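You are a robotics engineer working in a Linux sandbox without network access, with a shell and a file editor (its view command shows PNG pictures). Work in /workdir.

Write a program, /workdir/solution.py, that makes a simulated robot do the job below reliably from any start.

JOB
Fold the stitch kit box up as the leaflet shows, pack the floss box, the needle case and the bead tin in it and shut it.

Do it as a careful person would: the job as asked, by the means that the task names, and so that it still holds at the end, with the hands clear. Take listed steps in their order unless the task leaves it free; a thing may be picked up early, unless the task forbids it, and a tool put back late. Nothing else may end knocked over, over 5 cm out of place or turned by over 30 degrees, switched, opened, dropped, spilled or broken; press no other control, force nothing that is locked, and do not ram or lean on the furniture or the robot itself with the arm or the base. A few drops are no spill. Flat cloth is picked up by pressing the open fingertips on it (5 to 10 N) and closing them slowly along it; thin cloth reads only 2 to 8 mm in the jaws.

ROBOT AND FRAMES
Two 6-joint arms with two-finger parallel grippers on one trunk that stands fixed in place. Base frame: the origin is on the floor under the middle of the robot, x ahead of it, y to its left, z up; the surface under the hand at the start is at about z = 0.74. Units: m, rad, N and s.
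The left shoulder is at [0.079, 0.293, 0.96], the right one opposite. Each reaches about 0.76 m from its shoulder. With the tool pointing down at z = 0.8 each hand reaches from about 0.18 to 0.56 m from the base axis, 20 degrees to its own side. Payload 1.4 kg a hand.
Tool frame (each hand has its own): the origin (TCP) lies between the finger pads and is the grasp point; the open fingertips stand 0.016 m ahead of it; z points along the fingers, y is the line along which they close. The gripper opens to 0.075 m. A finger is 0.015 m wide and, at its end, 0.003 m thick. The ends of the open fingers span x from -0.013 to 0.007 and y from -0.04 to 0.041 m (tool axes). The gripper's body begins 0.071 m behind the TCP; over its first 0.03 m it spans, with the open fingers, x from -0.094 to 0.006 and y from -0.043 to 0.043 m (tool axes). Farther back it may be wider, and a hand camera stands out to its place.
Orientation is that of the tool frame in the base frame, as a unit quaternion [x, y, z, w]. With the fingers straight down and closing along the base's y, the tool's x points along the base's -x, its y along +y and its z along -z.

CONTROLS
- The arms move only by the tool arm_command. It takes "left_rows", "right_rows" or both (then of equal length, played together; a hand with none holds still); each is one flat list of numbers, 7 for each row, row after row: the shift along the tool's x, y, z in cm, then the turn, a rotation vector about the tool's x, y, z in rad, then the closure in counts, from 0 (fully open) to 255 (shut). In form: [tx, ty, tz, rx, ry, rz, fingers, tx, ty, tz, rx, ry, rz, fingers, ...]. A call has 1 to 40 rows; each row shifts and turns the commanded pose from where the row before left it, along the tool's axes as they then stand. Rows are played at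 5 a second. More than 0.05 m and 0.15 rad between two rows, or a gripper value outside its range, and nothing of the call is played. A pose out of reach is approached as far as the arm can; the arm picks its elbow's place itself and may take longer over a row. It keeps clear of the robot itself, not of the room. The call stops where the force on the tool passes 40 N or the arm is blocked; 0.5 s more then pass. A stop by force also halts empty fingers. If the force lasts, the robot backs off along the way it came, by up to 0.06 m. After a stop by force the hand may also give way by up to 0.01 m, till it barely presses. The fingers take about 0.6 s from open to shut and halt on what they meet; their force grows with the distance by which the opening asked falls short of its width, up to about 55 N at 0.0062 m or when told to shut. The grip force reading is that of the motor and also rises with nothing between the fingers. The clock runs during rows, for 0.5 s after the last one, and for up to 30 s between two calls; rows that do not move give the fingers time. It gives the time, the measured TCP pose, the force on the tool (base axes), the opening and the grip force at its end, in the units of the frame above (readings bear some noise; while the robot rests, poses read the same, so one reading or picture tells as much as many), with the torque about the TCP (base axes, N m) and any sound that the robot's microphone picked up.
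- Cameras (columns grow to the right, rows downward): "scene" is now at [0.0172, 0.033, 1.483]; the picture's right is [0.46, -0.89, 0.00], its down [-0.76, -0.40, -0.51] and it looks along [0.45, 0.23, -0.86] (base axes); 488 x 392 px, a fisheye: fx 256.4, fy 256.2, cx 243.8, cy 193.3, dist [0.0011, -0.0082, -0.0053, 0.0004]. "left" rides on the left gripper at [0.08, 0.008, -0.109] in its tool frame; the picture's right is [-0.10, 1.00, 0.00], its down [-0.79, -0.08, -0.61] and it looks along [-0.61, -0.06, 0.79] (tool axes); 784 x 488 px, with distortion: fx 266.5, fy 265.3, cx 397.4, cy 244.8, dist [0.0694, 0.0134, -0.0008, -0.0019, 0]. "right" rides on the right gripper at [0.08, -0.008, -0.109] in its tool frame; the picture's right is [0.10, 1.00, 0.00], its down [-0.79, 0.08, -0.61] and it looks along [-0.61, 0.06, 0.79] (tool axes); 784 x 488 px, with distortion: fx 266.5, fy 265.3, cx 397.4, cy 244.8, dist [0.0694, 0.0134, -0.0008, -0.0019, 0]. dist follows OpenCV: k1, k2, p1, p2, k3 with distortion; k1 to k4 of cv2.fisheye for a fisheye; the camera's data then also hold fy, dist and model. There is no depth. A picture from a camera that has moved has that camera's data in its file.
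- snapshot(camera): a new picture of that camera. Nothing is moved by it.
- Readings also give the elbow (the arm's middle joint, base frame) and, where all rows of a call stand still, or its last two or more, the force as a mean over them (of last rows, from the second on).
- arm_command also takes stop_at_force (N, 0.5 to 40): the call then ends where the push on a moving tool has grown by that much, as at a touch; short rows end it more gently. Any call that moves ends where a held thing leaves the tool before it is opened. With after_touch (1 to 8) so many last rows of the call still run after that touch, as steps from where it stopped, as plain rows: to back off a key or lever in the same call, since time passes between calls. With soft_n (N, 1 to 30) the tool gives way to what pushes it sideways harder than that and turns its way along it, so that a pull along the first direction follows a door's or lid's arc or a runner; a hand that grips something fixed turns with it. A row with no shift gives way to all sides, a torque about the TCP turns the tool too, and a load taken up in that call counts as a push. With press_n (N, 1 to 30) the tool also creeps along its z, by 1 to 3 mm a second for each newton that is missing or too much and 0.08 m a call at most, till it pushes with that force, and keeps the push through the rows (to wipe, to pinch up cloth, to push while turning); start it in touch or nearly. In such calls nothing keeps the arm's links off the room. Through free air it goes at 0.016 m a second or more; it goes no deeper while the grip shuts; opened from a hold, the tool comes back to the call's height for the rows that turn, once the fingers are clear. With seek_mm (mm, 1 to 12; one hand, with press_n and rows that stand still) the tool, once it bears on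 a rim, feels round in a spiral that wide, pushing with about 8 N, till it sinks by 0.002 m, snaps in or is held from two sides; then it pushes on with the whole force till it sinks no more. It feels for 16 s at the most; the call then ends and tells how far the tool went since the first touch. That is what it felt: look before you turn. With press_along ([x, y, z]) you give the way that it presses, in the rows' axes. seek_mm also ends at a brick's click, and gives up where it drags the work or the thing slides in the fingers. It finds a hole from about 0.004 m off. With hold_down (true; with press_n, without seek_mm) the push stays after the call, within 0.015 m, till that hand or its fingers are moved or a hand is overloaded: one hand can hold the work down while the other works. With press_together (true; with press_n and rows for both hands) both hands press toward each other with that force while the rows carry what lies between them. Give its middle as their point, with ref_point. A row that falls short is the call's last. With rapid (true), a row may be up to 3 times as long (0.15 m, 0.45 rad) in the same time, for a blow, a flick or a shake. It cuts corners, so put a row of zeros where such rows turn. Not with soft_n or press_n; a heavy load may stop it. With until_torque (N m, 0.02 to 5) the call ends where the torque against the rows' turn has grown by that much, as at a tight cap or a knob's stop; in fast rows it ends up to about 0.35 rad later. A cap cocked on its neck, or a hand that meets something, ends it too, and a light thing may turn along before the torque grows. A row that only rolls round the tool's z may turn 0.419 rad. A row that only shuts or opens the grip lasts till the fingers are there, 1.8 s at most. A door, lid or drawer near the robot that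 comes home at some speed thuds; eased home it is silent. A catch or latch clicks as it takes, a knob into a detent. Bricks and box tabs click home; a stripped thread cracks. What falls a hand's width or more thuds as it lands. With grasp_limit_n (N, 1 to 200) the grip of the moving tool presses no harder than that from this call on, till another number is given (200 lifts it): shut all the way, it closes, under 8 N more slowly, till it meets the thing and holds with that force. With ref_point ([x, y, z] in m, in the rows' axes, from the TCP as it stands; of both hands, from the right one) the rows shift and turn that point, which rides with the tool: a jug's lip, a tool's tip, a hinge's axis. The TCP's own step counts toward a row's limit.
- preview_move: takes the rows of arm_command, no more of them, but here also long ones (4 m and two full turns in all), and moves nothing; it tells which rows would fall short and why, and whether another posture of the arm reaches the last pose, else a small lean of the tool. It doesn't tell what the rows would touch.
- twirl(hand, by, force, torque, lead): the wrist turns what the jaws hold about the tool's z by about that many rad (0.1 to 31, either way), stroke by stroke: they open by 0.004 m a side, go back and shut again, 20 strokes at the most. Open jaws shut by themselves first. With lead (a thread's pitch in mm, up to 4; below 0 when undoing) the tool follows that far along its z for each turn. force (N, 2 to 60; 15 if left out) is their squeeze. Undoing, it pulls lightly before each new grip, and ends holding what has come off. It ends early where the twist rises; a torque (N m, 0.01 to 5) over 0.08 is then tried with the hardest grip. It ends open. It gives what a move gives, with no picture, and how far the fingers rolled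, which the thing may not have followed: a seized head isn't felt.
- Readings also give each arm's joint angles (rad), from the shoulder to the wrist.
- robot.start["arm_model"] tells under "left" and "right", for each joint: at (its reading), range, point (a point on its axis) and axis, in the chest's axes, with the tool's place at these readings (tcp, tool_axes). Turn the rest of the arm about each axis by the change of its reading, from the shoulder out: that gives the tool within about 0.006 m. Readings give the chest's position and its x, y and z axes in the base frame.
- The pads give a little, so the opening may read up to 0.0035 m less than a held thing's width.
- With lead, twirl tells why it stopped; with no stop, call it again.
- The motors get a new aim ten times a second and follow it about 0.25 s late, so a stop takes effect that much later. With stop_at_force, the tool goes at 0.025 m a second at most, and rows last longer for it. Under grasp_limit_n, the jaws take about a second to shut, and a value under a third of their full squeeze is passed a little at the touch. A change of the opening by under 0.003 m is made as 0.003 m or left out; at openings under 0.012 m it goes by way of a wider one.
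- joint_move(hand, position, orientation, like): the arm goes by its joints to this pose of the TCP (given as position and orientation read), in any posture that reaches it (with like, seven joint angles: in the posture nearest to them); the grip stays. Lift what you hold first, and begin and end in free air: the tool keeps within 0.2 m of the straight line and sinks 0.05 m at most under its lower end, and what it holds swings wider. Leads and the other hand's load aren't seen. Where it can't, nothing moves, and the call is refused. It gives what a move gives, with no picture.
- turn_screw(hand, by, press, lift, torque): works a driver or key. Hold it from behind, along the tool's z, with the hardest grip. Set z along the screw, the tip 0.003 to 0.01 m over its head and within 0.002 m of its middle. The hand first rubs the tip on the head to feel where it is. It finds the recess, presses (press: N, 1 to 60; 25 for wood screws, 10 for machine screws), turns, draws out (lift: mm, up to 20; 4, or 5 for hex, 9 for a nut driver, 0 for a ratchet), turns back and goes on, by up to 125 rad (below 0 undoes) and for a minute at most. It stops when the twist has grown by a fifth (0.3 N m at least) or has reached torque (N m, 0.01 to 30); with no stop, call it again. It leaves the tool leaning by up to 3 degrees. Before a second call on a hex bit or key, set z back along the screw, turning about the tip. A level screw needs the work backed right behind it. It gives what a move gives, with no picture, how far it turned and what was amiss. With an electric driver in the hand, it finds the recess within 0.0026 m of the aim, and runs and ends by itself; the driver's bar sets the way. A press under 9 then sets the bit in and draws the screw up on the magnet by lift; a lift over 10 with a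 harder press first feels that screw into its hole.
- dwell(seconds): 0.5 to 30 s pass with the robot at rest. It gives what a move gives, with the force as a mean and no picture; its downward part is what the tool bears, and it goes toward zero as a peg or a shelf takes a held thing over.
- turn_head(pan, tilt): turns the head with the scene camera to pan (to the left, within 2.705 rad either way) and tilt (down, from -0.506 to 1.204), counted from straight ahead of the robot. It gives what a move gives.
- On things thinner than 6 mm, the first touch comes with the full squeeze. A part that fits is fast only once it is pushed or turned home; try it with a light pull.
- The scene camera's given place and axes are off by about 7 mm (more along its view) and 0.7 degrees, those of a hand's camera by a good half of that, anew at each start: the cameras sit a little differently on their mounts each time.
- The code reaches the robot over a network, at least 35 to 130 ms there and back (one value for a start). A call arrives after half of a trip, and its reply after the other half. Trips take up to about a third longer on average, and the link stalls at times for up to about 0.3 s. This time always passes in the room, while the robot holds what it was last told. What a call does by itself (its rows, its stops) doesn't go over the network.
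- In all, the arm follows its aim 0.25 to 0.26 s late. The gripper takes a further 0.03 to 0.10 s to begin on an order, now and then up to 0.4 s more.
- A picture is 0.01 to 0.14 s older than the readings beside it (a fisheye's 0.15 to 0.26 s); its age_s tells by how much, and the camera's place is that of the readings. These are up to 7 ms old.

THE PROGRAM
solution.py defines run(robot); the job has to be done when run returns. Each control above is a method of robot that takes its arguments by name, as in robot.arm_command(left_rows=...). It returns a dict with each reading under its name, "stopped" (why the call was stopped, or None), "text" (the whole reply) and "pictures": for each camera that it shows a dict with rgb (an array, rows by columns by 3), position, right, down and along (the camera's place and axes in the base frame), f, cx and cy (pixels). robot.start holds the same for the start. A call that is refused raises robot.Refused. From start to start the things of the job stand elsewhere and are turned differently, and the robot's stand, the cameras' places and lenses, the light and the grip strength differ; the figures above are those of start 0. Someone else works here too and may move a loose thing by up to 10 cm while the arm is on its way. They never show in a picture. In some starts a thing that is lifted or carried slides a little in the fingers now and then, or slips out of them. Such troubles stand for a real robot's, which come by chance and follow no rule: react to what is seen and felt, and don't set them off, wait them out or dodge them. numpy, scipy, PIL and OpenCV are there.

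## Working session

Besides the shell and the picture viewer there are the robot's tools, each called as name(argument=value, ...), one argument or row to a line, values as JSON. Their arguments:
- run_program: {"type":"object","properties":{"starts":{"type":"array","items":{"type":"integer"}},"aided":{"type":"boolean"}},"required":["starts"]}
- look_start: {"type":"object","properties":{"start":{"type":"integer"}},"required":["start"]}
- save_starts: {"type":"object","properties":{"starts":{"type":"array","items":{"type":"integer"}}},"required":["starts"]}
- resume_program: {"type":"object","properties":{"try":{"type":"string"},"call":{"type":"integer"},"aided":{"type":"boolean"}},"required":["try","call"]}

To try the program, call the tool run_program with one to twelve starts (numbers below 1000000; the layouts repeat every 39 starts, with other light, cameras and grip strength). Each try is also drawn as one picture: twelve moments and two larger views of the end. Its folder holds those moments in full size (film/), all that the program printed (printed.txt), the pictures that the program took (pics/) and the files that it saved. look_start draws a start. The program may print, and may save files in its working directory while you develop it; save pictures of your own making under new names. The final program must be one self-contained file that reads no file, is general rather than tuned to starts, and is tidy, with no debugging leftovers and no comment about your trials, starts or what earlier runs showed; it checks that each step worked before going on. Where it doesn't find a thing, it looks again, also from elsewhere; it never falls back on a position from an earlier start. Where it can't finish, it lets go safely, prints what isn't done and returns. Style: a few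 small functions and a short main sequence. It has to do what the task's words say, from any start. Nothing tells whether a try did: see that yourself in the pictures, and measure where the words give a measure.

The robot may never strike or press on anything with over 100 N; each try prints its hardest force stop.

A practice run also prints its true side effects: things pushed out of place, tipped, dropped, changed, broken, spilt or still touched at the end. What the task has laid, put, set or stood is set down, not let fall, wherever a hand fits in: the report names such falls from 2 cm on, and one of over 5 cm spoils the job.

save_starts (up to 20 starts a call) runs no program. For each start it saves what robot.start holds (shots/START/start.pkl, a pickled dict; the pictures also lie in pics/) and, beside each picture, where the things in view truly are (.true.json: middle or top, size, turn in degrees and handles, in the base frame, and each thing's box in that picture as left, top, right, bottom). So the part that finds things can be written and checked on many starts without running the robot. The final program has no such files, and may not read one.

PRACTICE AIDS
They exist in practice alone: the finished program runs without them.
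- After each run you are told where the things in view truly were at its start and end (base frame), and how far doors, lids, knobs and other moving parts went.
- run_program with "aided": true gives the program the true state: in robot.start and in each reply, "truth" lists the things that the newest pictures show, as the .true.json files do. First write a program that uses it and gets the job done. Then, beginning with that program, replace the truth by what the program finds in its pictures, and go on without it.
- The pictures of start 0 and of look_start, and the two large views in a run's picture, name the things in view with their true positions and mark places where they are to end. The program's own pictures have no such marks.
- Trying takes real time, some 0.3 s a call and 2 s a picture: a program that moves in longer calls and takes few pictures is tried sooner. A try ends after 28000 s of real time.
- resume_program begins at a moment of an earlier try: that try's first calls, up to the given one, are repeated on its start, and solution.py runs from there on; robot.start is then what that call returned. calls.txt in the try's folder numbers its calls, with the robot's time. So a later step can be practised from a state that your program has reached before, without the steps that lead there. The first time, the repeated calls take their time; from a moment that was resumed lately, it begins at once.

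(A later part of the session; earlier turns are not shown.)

View /workdir/my/a.png

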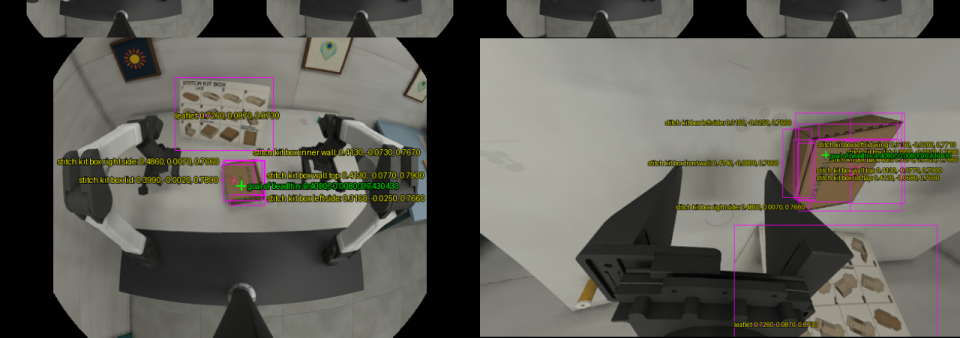

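```bash
cd /workdir; wc -l src/*.py; cat src/a_geom.py src/c_arm.py
```

```text
  127 src/a_geom.py
  286 src/b_vis.py
  210 src/c_arm.py
  201 src/d_job.py
   89 src/dbg.py
  166 src/e_items.py
  284 src/f_fold.py
   45 src/g_main.py
   31 src/harness.py
 1439 total
import re

import cv2
import numpy as np
from scipy.optimize import least_squares
from scipy.spatial.transform import Rotation

# Lengths are in mm and angles in degrees; heights count from the table top.
TABLE_Z = 740.0
X, Y, Z = np.eye(3)


class Setback(Exception):
    """A step has not come off."""


def check(ok, complaint):
    if not ok:
        raise Setback(complaint)


def unit(v):
    return np.asarray(v, float) / np.linalg.norm(v)


def rot(axis, deg):
    return Rotation.from_rotvec(unit(axis) * np.radians(deg)).as_matrix()


def frame(R=np.eye(3), p=(0, 0, 0)):
    T = np.eye(4)
    T[:3, :3], T[:3, 3] = R, p
    return T


def about(R, point):
    """The rigid motion that turns by R round a point."""
    return frame(R, point - R @ point)


def apply(T, points):
    return np.asarray(points, float) @ T[:3, :3].T + T[:3, 3]


def flat_frame(x, y, yaw):
    return frame(rot(Z, yaw), (x, y, 0))


def wrap(deg):
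    return (deg + 180) % 360 - 180


def leaning(toward, deg):
    """The way that leans by deg from straight down toward a level direction."""
    return np.sin(np.radians(deg)) * unit(toward) - np.cos(np.radians(deg)) * Z


def raised(T, height):
    return frame(p=height * Z) @ T


def apart(a, b):
    """The level distance between two places."""
    return np.linalg.norm(np.subtract(a[:2], b[:2]))


def polar(out, deg):
    """The way that rises by deg from a level direction."""
    return np.cos(np.radians(deg)) * out + np.sin(np.radians(deg)) * Z


# ---------------------------------------------------------------- the blank
# Box axes: u along the front wall, v from the front wall to the lid, z up.
CARD = 2.8


def mirrored(half):
    return half + [(-u, v) for u, v in half[::-1]]


def make_panels():
    """name: (parent, a point of its crease, direction away from the crease, outline)"""
    panels = {
        'base': (None, None, None, mirrored([(86.5, -71.6), (86.5, 71.6)])),
        'front': ('base', (0, -71.6), (0, -1), mirrored([(87.8, -119.6), (87.8, -71.6)])),
        'top': ('front', (0, -119.6), (0, -1), mirrored([(84.5, -126.5), (84.5, -119.6)])),
        'inner': ('top', (0, -126.5), (0, -1), mirrored([(81, -170.9), (84.2, -126.5)])),
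        'back': ('base', (0, 71.6), (0, 1), mirrored([(86.7, 71.6), (86.7, 119.6)])),
        'lid': ('back', (0, 119.6), (0, 1), mirrored([(83.2, 119.6), (83.2, 252.5)])),
        'flap': ('lid', (0, 252.5), (0, 1), mirrored([(77, 252.5), (77, 272), (73, 285), (65, 292.5)])),
    }
    halves = {
        'side': ('base', (86.5, 0), (1, 0), [(86.5, -68.2), (134.4, -68.2), (134.4, 68.2), (86.5, 68.2)]),
        'front ear': ('side', (0, -68.2), (0, -1), [(90.7, -68.2), (90.7, -126.6), (122.1, -126.6), (132.4, -106.7), (132.6, -68.2)]),
        'back ear': ('side', (0, 68.2), (0, 1), [(90.2, 68.2), (132.6, 68.2), (132.6, 101.7), (122.5, 122.4), (90.2, 122.4)]),
        'wing': ('lid', (82, 0), (1, 0), [(83.2, 125.2), (93, 127.4), (101.4, 133.6), (113.4, 150.3), (122.1, 167.7), (122.1, 229.2), (83.2, 244.2)]),
        'tab': ('inner', None, None, [(31, -174.4), (64, -174.4), (64, -170.9), (31, -170.9)]),
    }
    for s in (-1, 1):
        for name, (parent, point, out, outline) in halves.items():
            panels[name, s] = ((parent, s) if parent in halves else parent,
                               point and (s * point[0], point[1]), out and (s * out[0], out[1]),
                               [(s * u, v) for u, v in outline[::s]])
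    return panels


PANELS = make_panels()
CREASES = [name for name, panel in PANELS.items() if panel[1]]
SLOTS = [[(s * 30, -67.6), (s * 66.5, -67.6), (s * 66.5, -62.9), (s * 30, -62.9)][::-s] for s in (-1, 1)]


def crease(name):
    """A point and the axis of a panel's crease in the flat blank, and the way out from it."""
    _, point, out, _ = PANELS[name]
    out = np.array([*out, 0.0])
    return np.array([*point, CARD / 2]), np.cross(out, Z), out


def panel_frames(root, folds):
    """For each panel, the motion that takes it from the flat blank to its place."""
    frames = {}
    for name, (parent, point, _, _) in PANELS.items():
        frames[name] = frames[parent] if parent else root
        if point:
            point, axis, _ = crease(name)
            frames[name] = frames[name] @ about(rot(axis, folds[name]), point)
    return frames


# ---------------------------------------------------------------- the arms
TIP = frame(p=(0, 0, 16))
JOINTS = [0, 1, 3, 4, 5, 6]
STIFFNESS = np.array([72, 72, 72, 9, 9, 9]) * 1000.0  # of the joints, in N mm / rad
MOST_LAG = 112  # the arm counts as blocked when it trails its command by much more


def rotvec(R):
    return Rotation.from_matrix(R).as_rotvec()


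def turned(vector):
    return Rotation.from_rotvec(vector).as_matrix()


def pose(tip, along=-Z, closing=Y):
    """A fingertip pose from the way the fingers point and the line on which they close."""
    z = unit(along)
    y = unit(closing - z * (z @ closing))
    return frame(np.column_stack([np.cross(y, z), y, z]), tip)


def blend(A, B, share):
    return frame(turned(share * rotvec(B[:3, :3] @ A[:3, :3].T)) @ A[:3, :3], A[:3, 3] + share * (B[:3, 3] - A[:3, 3]))


def between(start, goal, speed, turn):
    """Even steps from one state to another; a state gives each hand's (command, gap)."""
    legs = [(hand, *start[hand], *goal[hand]) for hand in goal]
    count = max(max(np.linalg.norm(B[:3, 3] - A[:3, 3]) / speed, np.degrees(np.linalg.norm(rotvec(A[:3, :3].T @ B[:3, :3]))) / turn)
                for _, A, _, B, _ in legs)
    return [{hand: (blend(A, B, share), a + share * (b - a)) for hand, A, a, B, b in legs}
            for share in np.linspace(0, 1, max(1, int(np.ceil(count))) + 1)[1:]]


class Hand:
    """One arm. Its poses are those of the point between the fingertips."""

    def __init__(self, name, start):
        self.name = name
        self.side = 1 if name == 'left' else -1
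        model = start['arm_model'][name]
        chest = np.array(start['chest position']) * 1000 - TABLE_Z * Z
        self.rest = np.array(model['at'])[JOINTS]
        self.limits = np.array(model['range'])[JOINTS]
        self.pivots = np.array(model['point'])[JOINTS] * 1000 + chest
        self.axes = np.array([unit(model['axis'][j]) for j in JOINTS])
        self.home = frame(Rotation.from_matrix(np.transpose(model['tool_axes'])).as_matrix(), np.array(model['tcp']) * 1000 + chest) @ TIP
        self.error = np.zeros(6)
        self.mount = np.zeros(3)
        self.note(start)
        self.aim = self.read
        self.gap = 75.0

    def note(self, reply):
        n = self.name
        self.read = frame(Rotation.from_quat(reply[n + '_orientation']).as_matrix(), np.array(reply[n + '_position']) * 1000 - TABLE_Z * Z) @ TIP
        self.joints = np.array(reply[n + '_joint angles'])[JOINTS]
        self.force = np.array(reply[n + '_ft_force'])
        self.width = reply[n + '_grip_width'] * 1000

    def rows(self, steps):
        """The rows that take the command through these (pose, gap) steps."""
        rows = []
        for T, self.gap in steps:
            step = TIP @ np.linalg.inv(self.aim) @ T @ np.linalg.inv(TIP)
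            rows += [*step[:3, 3] / 10, *rotvec(step[:3, :3]), np.clip(255 * (1 - self.gap / 75), 0, 255)]
            self.aim = T
        return [float(value) for value in rows]

    def true(self):
        return frame(turned(np.radians(self.error[3:])) @ self.read[:3, :3], self.read[:3, 3] + self.error[:3])

    def tip(self):
        return self.true()[:3, 3]

    def away(self, point):
        """The level way from the shoulder to a point."""
        return np.array([*np.subtract(point[:2], self.pivots[0, :2]), 0])

    def forward(self, joints):
        """The pose at these joint angles, and its Jacobian."""
        T, pivots, axes = np.eye(4), [], []
        for pivot, axis, angle in zip(self.pivots, self.axes, joints - self.rest):
            pivots.append(apply(T, pivot))
            axes.append(T[:3, :3] @ axis)
            T = T @ about(turned(axis * angle), pivot)
        T = T @ self.home
        return T, np.vstack([np.cross(axes, T[:3, 3] - pivots).T, np.transpose(axes)])

    def solve(self, target):
        """Joint angles for a pose, and the mm by which they miss it. Its place counts most."""
        joints, weight = np.array([0.5 * -self.side, 0.9, 1.1, 0.6, 1.57, 0]), np.array([1, 1, 1, 40, 40, 40])
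        low, high = self.limits.T + [[0.07, 0.07, 0.42, 0.07, 0.07, 0.07], [-0.07] * 6]
        for _ in range(60):
            T, J = self.forward(joints)
            miss = weight * np.r_[target[:3, 3] - T[:3, 3], rotvec(target[:3, :3] @ T[:3, :3].T)]
            J = J * weight[:, None]
            J[:, np.where(miss @ J < 0, joints <= low, joints >= high)] = 0
            step = np.linalg.solve(J.T @ J + (100 * np.linalg.norm(miss) + 1) * np.eye(6), miss @ J)
            if abs(step).max() < 2e-4:
                break
            joints = np.clip(joints + step / max(1, abs(step).max() / 0.4), low, high)
        return joints, np.linalg.norm(miss)

    def nearest(self, target):
        """The pose itself or, where a joint would come to its end, that place with the hand leaning."""
        joints, miss = self.solve(target)
        return target if miss < 0.1 else self.forward(joints)[0]

    def reaches(self, target):
        """Whether a pose is within the joints' ranges, with the camera clear of the trunk."""
        joints, miss = self.solve(target)
        return miss < 1 and abs(joints[:, None] - self.limits).min() > 0.13 and apply(target, (105, 0, -125))[0] > 172

    def aim_for(self, target, push=None):
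        """The command that brings the fingertips to a true pose while they push with a force."""
        target = frame(turned(-np.radians(self.error[3:])) @ target[:3, :3], target[:3, 3] - self.error[:3])
        if push is None:
            return target
        joints = self.solve(target)[0]
        T, J = self.forward(joints)
        bend = J[:3].T @ push / STIFFNESS
        return target @ np.linalg.inv(T) @ self.forward(joints + bend / max(1, np.linalg.norm(J[:3] @ bend) / MOST_LAG))[0]


class Rig:
    """The robot with its two hands and its cameras."""

    def __init__(self, robot):
        self.robot = robot
        self.left, self.right = self.hands = [Hand(name, robot.start) for name in ('left', 'right')]
        self.head_error = None
        self.clicks = 0

    def note(self, reply):
        for hand in self.hands:
            hand.note(reply)
        self.clicks += ''.join(re.findall(r'heard:.*', reply['text'])).count('click')
        return reply

    def dwell(self, seconds):
        self.note(self.robot.dwell(seconds=seconds))

    def play(self, paths, speed=30, turn=7, wait=0, laden=False, **options):
        """Move hands together through lists of (command, gap of the fingers), by at most
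        `speed` mm and `turn` degrees a row, and then keep still for `wait` rows."""
        state = {hand: (hand.aim, hand.gap) for hand in self.hands}
        plan = [state]
        for i in range(max(map(len, paths.values()))):
            goal = {**state, **{hand: path[min(i, len(path) - 1)] for hand, path in paths.items()}}
            for row in between(state, goal, speed, turn):
                plan += between(plan[-1], {**row, **{hand: (hand.nearest(row[hand][0]), row[hand][1]) for hand in paths}}, 46, 8.3)
            state = goal
        plan = plan[1:] + plan[-1:] * wait
        moving, breaks = list(paths), 0
        while plan:
            rows = {hand.name + '_rows': hand.rows([row[hand] for row in plan[:40]]) for hand in moving}
            reply = self.note(self.robot.arm_command(**rows, **options))
            short = [hand for hand in moving if f'{hand.name} hand out of reach' in reply['text']]
            if not reply['stopped'] and not short:
                plan = plan[40:]
                continue
            row = re.search(r'row (\d+)', reply['text'])
            last = int(row[1]) - 1 if row else len(plan[:40]) - 1
            for hand in self.hands:
                hand.aim, hand.gap = plan[last][hand]
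                if reply['stopped'] or hand in short:
                    hand.aim = hand.read
            # Card that springs from between the fingers stops a call too, which does no harm.
            check(not reply['stopped'] or 'left the tool' in reply['stopped'] and not laden, reply['stopped'])
            check(breaks < 7, 'a hand cannot get there')
            rest = plan[last + bool(short):]
            plan = rest and between({hand: (hand.aim, hand.gap) for hand in self.hands}, rest[0], 15, turn) + rest[1:]
            moving, breaks = self.hands, breaks + 1

    def view(self, hand=None, sure=False):
        """A new picture from a hand's camera, or from the head's."""
        name = hand.name if hand else 'scene'
        view = View(self.robot.snapshot(camera=name)['pictures'][name], hand and hand.read[:3, 3])
        if hand:
            view.read[:3, 3] += hand.read[:3, :3] @ hand.mount
            view.prior = view.error = hand.error * (1 if sure else 0.7)
        elif self.head_error is not None:
            view.prior = view.error = self.head_error
            view.spread = view.spread / 20
        return view

    def find_mount(self, hand):
        """Learn how a camera sits on its hand from where it sees the open fingertips."""
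        view = self.view(hand)
        view.error = np.zeros(6)
        corners = np.array([(7, -39.3, -1), (7, 39.3, -1)])
        finger = (view.light < 0.36) & (np.ptp(view.rgb, axis=2) < 0.06)
        rays = []
        for x, y in view.project(apply(hand.read, corners))[0].astype(int):
            labels = cv2.connectedComponents(finger[y - 30:y + 30, x - 30:x + 30].astype(np.uint8))[1]
            if not labels[-1].any():
                return False
            rows, columns = np.nonzero(labels == np.bincount(labels[-1][labels[-1] > 0]).argmax())
            pixel = np.array([columns[rows < rows.min() + 3].mean() + x - 30, rows.min() + y - 30.5])
            rays.append(hand.read[:3, :3].T @ view.read[:3, :3] @ [*(pixel - view.centre) / view.f, 1])
        depths, miss = np.linalg.lstsq(np.column_stack([-rays[0], rays[1]]), corners[1] - corners[0], rcond=None)[:2]
        shift = corners.mean(0) - depths @ rays / 2 - apply(np.linalg.inv(hand.read), view.read[:3, 3])
        if miss[0] > 9 or np.linalg.norm(shift) > 20:
            return False
        hand.mount = hand.mount + shift
        return True
```

```bash
cd /workdir; cat src/f_fold.py src/g_main.py
```

```text
# ---------------------------------------------------------------- folding
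class Job(Packer):
    """The folds, in the leaflet's order. Creases spring back, so each is bent well past square."""

    def lift_edge(self, hand, holder, held, name, length, lifting, top):
        """Raise a flat panel's edge: push a finger pad against it and carry it up by friction.
        Tells whether the finger has kept its hold."""
        gap, push = 60, 10

        def finger(point):
            T = pose(point, leaning(-out, 4), out * np.sign(out[1]))
            return frame(p=-T[:3, 1] * np.sign(out[1]) * gap / 2) @ T

        hinge, out = self.hinge(name)
        self.go({hand: [(finger(hinge + (length + 14) * out + 30 * Z), gap)]}, speed=40)
        self.look(hand)
        hinge, out = self.hinge(name)
        edge = hinge + length * out - CARD / 2 * Z
        self.go({hand: [(finger(edge + 11 * out + 8 * Z), gap), (finger(edge + 10 * out), gap, -5 * Z), (finger(edge), gap, -5 * Z - push * out)],
                 holder: [(held, 0, -18 * Z)] * 2 + [(held, 0, -18 * Z + 0.6 * push * out)]}, speed=9)
        show(self, 'in', hand, holder)
        self.go({hand: [(finger(hinge + length * polar(out, a)), gap, min(lifting, a / 2) * polar(out, a + 90) - push * polar(out, a)) for a in (5, 13, 25, top)]}, speed=3)
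        show(self, 'up', hand, holder)
        corner = hand.tip() + gap / 2 * out - hinge
        angle = np.degrees(np.arctan2(corner[2], corner @ out))
        self.go({hand: [(finger(hinge + (length + 12) * polar(out, angle)), gap), (finger(edge + 20 * out + 45 * Z), gap)], holder: [(held, 0, -18 * Z)]}, speed=15)
        return angle < top + 20

    def fold_over(self, hand, name, angle=150):
        """Go under a raised side with the shut fingers and push it over."""
        hinge, out = self.hinge(name)

        def finger(point):
            return pose(point, leaning(-out, 42), out * np.sign(out[1]))

        def pushing(a, force):
            return finger(hinge + 35 * polar(out, a) - 4 * polar(out, a + 90)), 0, force * polar(out, a + 90)

        self.go({hand: [(finger(hinge + 68 * out + 25 * Z), 0)]})
        self.go({hand: [(finger(hinge + 62 * out + 2 * Z), 0), (finger(hinge + 35 * out + 2 * Z), 0, -Z - 2 * out)] +
                 [pushing(a, 6.5) for a in (*range(20, angle - 10, 25), angle)]}, speed=8)
        for force in (10, 13, 16, 19, 22):
            tip = hand.tip() - hinge
            if np.degrees(np.arctan2(tip[2], tip @ out)) % 360 > angle + 1:
                break
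            self.go({hand: [pushing(angle, force)]}, speed=4)
        show(self, 'over', hand)
        self.rig.dwell(6)
        self.go({hand: [(finger(hinge + 35 * polar(out, 100)), 0), (finger(hinge + 45 * out + 70 * Z), 0)]}, speed=20)

    def fold_side(self, s):
        name, (hand, holder) = ('side', s), self.rig.hands[::s]
        self.bring((np.clip(self.near_edge + 150, 378, 480), 0, 90))
        self.go({hand: [(pose(self.at(s * 160, 0, 80), leaning(-Y * hand.side, 12)), 0)]}, speed=40)
        held = self.hold(holder, -s * 22, 0)
        if self.box.folds[name] < 12:
            check(self.lift_edge(hand, holder, held, name, 47.9, 6.5, 42), 'the finger slips off the side')
        self.fold_over(hand, name)
        self.let_go(holder, held)
        self.box.folds.update({name: 88, ('front ear', s): -36, ('back ear', s): -36})
        self.look(None, holder, hand, unknown={name: range(0, 130, 6)})
        check(self.box.folds[name] > 80, 'the side springs back')

    def swing_ear(self, hand, name, angle):
        """Swing an ear in round its upright crease, with the shut fingers as a peg."""
        def peg(turn, lift=0, force=0):
            T = self.box.frames()[PANELS[name][0]]
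            point, _, out = crease(name)
            root = apply(T, point + name[1] * 113 * X)
            radial, onward = (T[:3, :3] @ polar(out, a) for a in (turn, turn + 90))
            lean = np.degrees(np.arcsin(np.clip((np.linalg.norm(hand.away(root)) - 440) / 186, 0, 0.8)))
            along = leaning(hand.away(root), lean) - 0.15 * hand.side * Y
            return pose(root + 38 * radial - 10 * onward + lift * Z, along, rot(Z, -hand.side * 25 * (root[0] < 330)) @ Y), 0, force * onward

        self.go({hand: [peg(-60, 50)]}, speed=40)
        self.look(hand)
        self.go({hand: [peg(-60, 45), peg(-60)] + [peg(a, 0, 2) for a in (-35, -10, 15, 40, 60, *range(85, angle - 10, 25), angle)]}, speed=12)
        show(self, 'ear', hand)
        self.rig.dwell(3.5)
        self.go({hand: [peg(0.75 * angle, 5), peg(0.45 * angle, 15), peg(0.45 * angle, 50)]}, speed=20)
        self.box.folds[name] = 84
        self.look(None, hand, unknown={name: range(-36, 100, 12)})
        check(self.box.folds[name] > 50, 'the ear stays out')

    def fold_front_ear(self, s):
        self.bring(CROSSWISE)
        self.take(self.left, pose((s * 87, 48, 24), leaning(-Y, 30), X))
        self.box.folds['side', s] = 90
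        self.swing_ear(self.right, ('front ear', s), 138)
        self.release(self.left)

    def fork(self, inward, z, lean, gap, push=(0, 0)):
        """A step that sets the right hand's outer fingertip so far inward of the front crease,
        leaning inward, and pushing inward and up with a force."""
        hinge, out = self.hinge('front')
        T = pose(hinge - inward * out + (z - hinge[2]) * Z, leaning(-out, lean), -out)
        return frame(p=T[:3, 1] * gap / 2) @ T, gap, -push[0] * out + push[1] * Z

    def raise_front(self, held):
        """Break the front crease: lift the edge, go under it and push the wall up."""
        self.lift_edge(self.right, self.left, held, 'front', 99.3, 4, 25)
        self.go({self.right: [self.fork(-122, 28, 42, 0)]})
        self.go({self.right: [self.fork(inward, z, 42, 0, push) for inward, z, push in (
            (-115, 4, (0, 0)), (-84, 4, (1, 0)), (-58, 18, (2, 1)), (-36, 32, (3, 3)), (-20, 42, (4, 1.5)), (-8, 44, (4, 0)))]}, speed=10)
        show(self, 'f70', self.right)
        self.go({self.right: [self.fork(-55, 28, 42, 0), self.fork(-100, 20, 48, 0)]}, speed=20)
        self.box.folds.update(front=20, top=28)
        self.look(None, self.left, unknown={'front': range(0, 70, 8)})

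    def roll_front(self):
        """Hold the front wall up with one finger, roll the inner wall over with the other, and squeeze."""
        for steps in ([(-115, 14, 55, 58), (-70, 14, 55, 58), (-35, 22, 55, 58, (1, 0)), (-18, 25, 55, 58, (1.5, -1))],
                      [(-9, 25, 48, 56, (2, -2)), (-6, 25, 35, 50, (2, -3)), (-5, 24, 20, 42, (2, -5))],
                      [(-4, 20, 5, 36, (1, -7)), (-3, 8, 0, 33, (0, -9))]):
            self.go({self.right: [self.fork(*step) for step in steps]}, speed=10, turn=5)
            show(self, 'roll', self.right)
        for gap in (24, 14):
            self.go({self.right: [self.fork(-1.5, 9, 0, gap)]}, speed=3, wait=5, grasp_limit_n=50)
            show(self, f'gap{gap}', self.right)

    def hook_tabs(self, held):
        """Draw the inner wall's foot to the slots with a finger pad, and push it down into them."""
        out = self.hinge('front')[1]
        for steps in ([(9, 4, 0), (24, 4, 0), (24, 10, 0), (24, 16, 0)], [(20, 16, 8), (16, 16, 14), (12, 13, 16)], [(10, 9, 14), (10, 4, 6)]):
            self.go({self.right: [self.fork(-20, z, -5, 28, (-outward, -down)) for z, outward, down in steps],
                     self.left: [(held, 0, -22 * Z - 0.5 * outward * out) for _, outward, _ in steps]}, speed=5, wait=1)
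            show(self, 'hook', self.right, self.left)
        self.go({self.right: [self.fork(-12, 12, 0, 34), self.fork(-12, 70, 0, 34)], self.left: [(held, 0, -18 * Z)]}, speed=15)

    def seat_front(self):
        """Press on the top of the double wall to push its tabs home."""
        top = pose(self.at(0, -67, 52), leaning(Y, 3), -X)
        self.go({self.right: [(raised(top, 25), 30)]})
        self.look(self.right)
        top = pose(self.at(0, -67, 52), leaning(Y, 3), -X)
        self.go({self.right: [(raised(top, 12), 30), (top, 30), (top, 30, -22 * Z)]}, speed=8, wait=3)
        show(self, 'seated', self.right)
        self.go({self.right: [(top, 30), (raised(top, 40), 30)]})

    def fold_front(self):
        self.bring(CROSSWISE)
        self.go({self.right: [(pose(self.at(0, -170, 100), leaning(Y, 12)), 20)]}, speed=40)
        held = self.hold(self.left, 0, 20)
        for _ in range(3):
            if self.box.folds['front'] < 24:
                self.raise_front(held)
        check(self.box.folds['front'] > 24, 'the front stays flat')
        self.roll_front()
        self.hook_tabs(held)
        self.let_go(self.left, held)
        self.park(self.left)
        views = [self.rig.view(), self.rig.view(self.right)]
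        locked, sprung = dict(front=90, top=88, inner=92), dict(front=50, top=55, inner=35)
        self.box.folds.update(max(locked, sprung, key=lambda folds: self.box.agreement(views, folds)))
        note('locked', self.box.agreement(views, locked), 'sprung', self.box.agreement(views, sprung), 'clicks', self.rig.clicks)
        check(self.box.folds['front'] == 90, 'the front springs open')
        self.box.folds.update({(name, s): 90 for name in ('side', 'front ear') for s in (-1, 1)})
        self.seat_front()
        check(self.rig.clicks, 'the tabs have not clicked home')

    def fold_back_ear(self, s):
        if apart(self.box.place, CROSSWISE) > 25:
            self.shift(CROSSWISE)
            self.set_free()
        held = self.hold(self.right, 0, -15)
        self.swing_ear(self.left, ('back ear', s), 145 if s > 0 else 168)  # the fingers are broader on their far side
        self.let_go(self.right, held)

    def fold_back(self):
        """With the box tipped forward, grip lid and flap as one and turn them round the back crease."""
        def grip(back, gap, off=0, tilt=0):
            return self.box.frames({'back': back}, tilt)['lid'] @ pose((0, 235 + off, CARD / 2), -Y, -Z), gap

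        hand, folds = self.left, self.box.folds
        if folds['lid'] > 15:  # the lid has bent instead, as an ear is in the back's way
            for s in (1, -1):
                self.fold_back_ear(s)
        tilt = max(0, 40 - folds['back'] / 2 - folds['lid'] / 2)
        self.go({hand: [(pose((380, 270, 260), leaning(-Y, 30)), 60)]}, speed=45)
        self.shift((420, -20, 20), tilt)
        self.go({hand: [grip(folds['back'], 60, 85, tilt)]})
        self.look(None, hand, loose={'back': 3})
        back = folds['back']
        self.go({hand: [grip(back, 60, 65, tilt), grip(back, 60, 0, tilt), grip(back, 0, 0, tilt)]}, speed=15, wait=5, grasp_limit_n=30)
        show(self, 'grip', hand, self.right)
        check(0.8 < hand.width < 6, 'the lid is not in the fingers')
        tilts = np.linspace(tilt, 0, 5)[1:]
        self.go({hand: [grip(back + tilt - t, 0, 2, t) for t in tilts], self.right: [(self.box.frames(tilt=t)['base'] @ self.grip, 0, -4 * Z) for t in tilts]}, speed=12, turn=4)
        self.box.tilt = 0
        self.go({hand: [grip(a, 0, 2) for a in np.linspace(back + tilt, 92 - folds['lid'] / 2, 6)[1:]]}, speed=15, turn=5)
        show(self, 'up', hand, self.right, snap=True)
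        self.rig.dwell(8)
        self.go({hand: [grip(a - folds['lid'] / 2, 0) for a in (80, 66, 52)] + [grip(52 - folds['lid'] / 2, 50, off) for off in (0, 0, 0, 85)]}, speed=20)
        folds['back'] = 38 - folds['lid'] / 2
        self.look(None, hand, unknown={'back': range(0, 70, 6)})
        self.look(None, hand, self.right, loose={'back': 20, 'lid': 20})
        check(folds['back'] > 20, 'the back springs flat')

    def fold_wing(self, s):
        """Grip a wing from the lid's end and twist it in round its crease."""
        hand, name = self.left, ('wing', s)

        def grip(turn, gap, off=0):
            return self.box.frames({name: turn})[name] @ pose((s * 111, 212 + off, CARD / 2), rot(Z, -s * 12) @ -Y, -s * Z), gap

        self.go({hand: [(raised(hand.true(), max(0, 240 - hand.tip()[2])), 50)]})
        self.shift((442, -20, 29), max(0, (42 if s > 0 else 60) - self.box.folds['back'] - self.box.folds['lid']))
        start = self.box.folds[name]
        self.go({hand: [grip(start, 60, 75)]})
        self.look(None, hand, loose={'back': 6, 'lid': 2})
        self.go({hand: [grip(start, 60, 40), grip(start, 60), grip(start, 0)]}, speed=15, wait=5, grasp_limit_n=30)
        show(self, 'grip', hand, self.right)
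        check(0.8 < hand.width < 6, 'the wing is not in the fingers')
        self.go({hand: [grip(a, 0) for a in np.linspace(start, 160, 12)[1:]]}, speed=10, turn=6)
        show(self, 'twisted', hand, self.right, snap=True)
        self.rig.dwell(9)
        self.go({hand: [grip(a, 0) for a in (140, 120, 100, 90)] + [grip(90, 25)] * 3 + [grip(90, 25, 75)]}, speed=20)
        self.box.folds[name] = 90
        self.look(None, hand, loose={'back': 6, 'lid': 2}, unknown={name: range(0, 130, 6)})
        check(self.box.folds[name] > 82, 'the wing springs back')

    def fold_flap(self):
        """Grip the flap and turn it in round its crease while the lid goes down."""
        def grip(back, turn, gap, off=0):
            return self.box.frames({'back': back, 'flap': turn})['flap'] @ pose((-30, 265 + off, CARD / 2), -Y, -Z), gap

        hand, start = self.left, self.box.folds['flap']
        self.go({hand: [(pose((380, 250, 260), leaning(-Y, 30)), 50)]})
        self.shift((385, 45, 0))
        self.go({hand: [grip(self.box.folds['back'], start, 50, 55)]})
        self.look(None, hand, loose={'back': 6, 'lid': 2})
        back = self.box.folds['back']
        self.go({hand: [grip(back, start, 50, 40), grip(back, start, 50), grip(back, start, 0)]}, speed=15, wait=5, grasp_limit_n=30)
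        show(self, 'grip', hand, self.right)
        check(0.8 < hand.width < 6, 'the flap is not in the fingers')
        self.go({hand: [grip(*folds, 0) for folds in np.linspace((back, start), (15, 128), 11)[1:]]}, speed=10, turn=6)
        show(self, 'twisted', hand, self.right, snap=True)
        self.rig.dwell(9)
        self.go({hand: [grip(*folds, 0) for folds in ((22, 108), (30, 92), (38, 78))] + [grip(38, 78, 40)] * 3 + [grip(38, 78, 40, 60)]}, speed=20)
        self.box.folds.update(back=26, flap=74)
        self.look(None, hand, loose={'back': 8, 'lid': 2}, unknown={'flap': range(0, 110, 6)})
        check(self.box.folds['flap'] > 60, 'the flap springs back')
        self.stand_aside(hand)

    def on_lid(self, back, lid, reach, press=0, forward=0):
        """A step that sets the shut fingertips on the outside of the lid, so far from its crease."""
        T = self.box.frames({'back': back, 'lid': lid})['lid']
        out = self.hinge('back')[1]
        return pose(apply(T, (0, 119.6 + reach, -1)), leaning(-out, np.interp(lid, (20, 70), (57, 25))), out), 0, press * T[:3, 2] - forward * out

    def shut_lid(self):
        """Push the back wall up and the lid over, while a finger on the front wall steers the flap in."""
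        hand, guide = self.rig.hands
        if apart(self.box.place, PACKING) > 25:
            self.shift(PACKING)
            self.set_free()
        self.take(guide, pose((0, -68, 35)))
        held, out = flat_frame(*self.box.place) @ pose((0, -68, 35)), self.hinge('back')[1]
        self.go({hand: [(pose((380, 330, 200), leaning(-Y, 30)), 0), self.on_lid(25, 0, 190)]}, speed=40)
        self.look(None, guide, loose={'back': 10})
        self.go({hand: [self.on_lid(back, 0, reach) for back, reach in ((4, 165), (5, 117), (25, 112), (40, 102), (55, 85))]}, speed=20)
        show(self, '55', hand, guide, snap=True)
        self.go({hand: [self.on_lid(70, 0, 82), self.on_lid(90, 0, 82, 1), self.on_lid(90, 12, 82, 2), self.on_lid(90, 24, 80, 2.5)], guide: [(held, 0, -4 * Z + out)]}, speed=12)
        show(self, 'lid24', hand, guide, snap=True)
        self.go({guide: [self.fork(-1.5, 35, 0, 23, (2, -1))] * 2 + [self.fork(-1.5, 36, 42, 23, (2, -1))]}, speed=8, turn=5)
        show(self, 'horn', hand, guide, snap=True)
        for lid, press, lean, gap in ((40, 2.5, 42, 23), (56, 2.5, 42, 23), (56, 2.5, 17, 19), (66, 5, 17, 19), (76, 7, 17, 19), (78, 10, 17, 19), (78, 13, 17, 19)):
            if hand.tip()[2] > 65:
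                self.go({hand: [self.on_lid(90, lid, 80, press, 2 * (lid > 50))], guide: [self.fork(-1.5, 37, lean, gap, (2, -1))]}, speed=6, turn=3)
                show(self, f'{lid} {lean}', hand, guide, snap=True)
        check(hand.tip()[2] < 68, 'the lid does not go down')
        self.go({guide: [self.fork(-3, 38, 17, 19), self.fork(-10, 62, 17, 19), self.fork(-30, 75, 25, 19)], hand: [self.on_lid(90, 80, 80, 6, 1)]}, speed=8)
        show(self, 'out', hand, guide, snap=True)
        for press in (3, 4.5, 6, 8, 11):
            if hand.tip()[2] > 50:
                self.go({hand: [self.on_lid(90, 90, 80, press, 1)]}, speed=3, wait=1)
                show(self, f'press{press}', hand)
        self.go({hand: [self.on_lid(90, 90, 80), (raised(self.on_lid(90, 90, 80)[0], 70), 0)]}, speed=10)
        self.rig.dwell(2)
        self.box.folds.update(back=90, lid=90, flap=90)
        self.look(None, guide, loose={'back': 3}, unknown={'lid': range(0, 100, 5)})
        check(self.box.folds['lid'] > 84, 'the lid springs open')


# ---------------------------------------------------------------- the job
def steps(job):
    floss_box, needle_case, bead_tin = job.items
    return [('look over the table', job.survey),
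            ('make room', job.clear_place),
            ('fold up the left side', job.fold_side, -1),
            ('fold up the right side', job.fold_side, 1),
            ('fold in the right front ear', job.fold_front_ear, 1),
            ('fold in the left front ear', job.fold_front_ear, -1),
            ('fold the front over the ears', job.fold_front),
            ('fold in the right back ear', job.fold_back_ear, 1),
            ('fold in the left back ear', job.fold_back_ear, -1),
            ('fold up the back', job.fold_back),
            ('fold in the right wing', job.fold_wing, 1),
            ('fold in the left wing', job.fold_wing, -1),
            ('fold in the flap', job.fold_flap),
            ('pack the floss box', job.pack, floss_box),
            ('pack the needle case', job.pack, needle_case),
            ('pack the bead tin', job.pack, bead_tin),
            ('shut the lid', job.shut_lid)]


def attempt(job, what, step, *arguments):
    """Do a step; after a setback let go, look for the box and begin the step again."""
    for again in range(4):
        try:
            if again:
                job.withdraw()
                job.find_box()
            step(*arguments)
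            return True
        except (Setback, job.rig.robot.Refused) as trouble:
            print(f'Setback ({what}): {trouble}')
    return False


def run(robot):
    job = Job(robot)
    to_do = steps(job)
    while to_do and attempt(job, *to_do[0]):
        to_do.pop(0)
    attempt(job, 'take the hands clear', job.withdraw)
    print('Not done: ' + '; '.join(step[0] for step in to_do) if to_do else 'The box is folded, packed and shut.')
```

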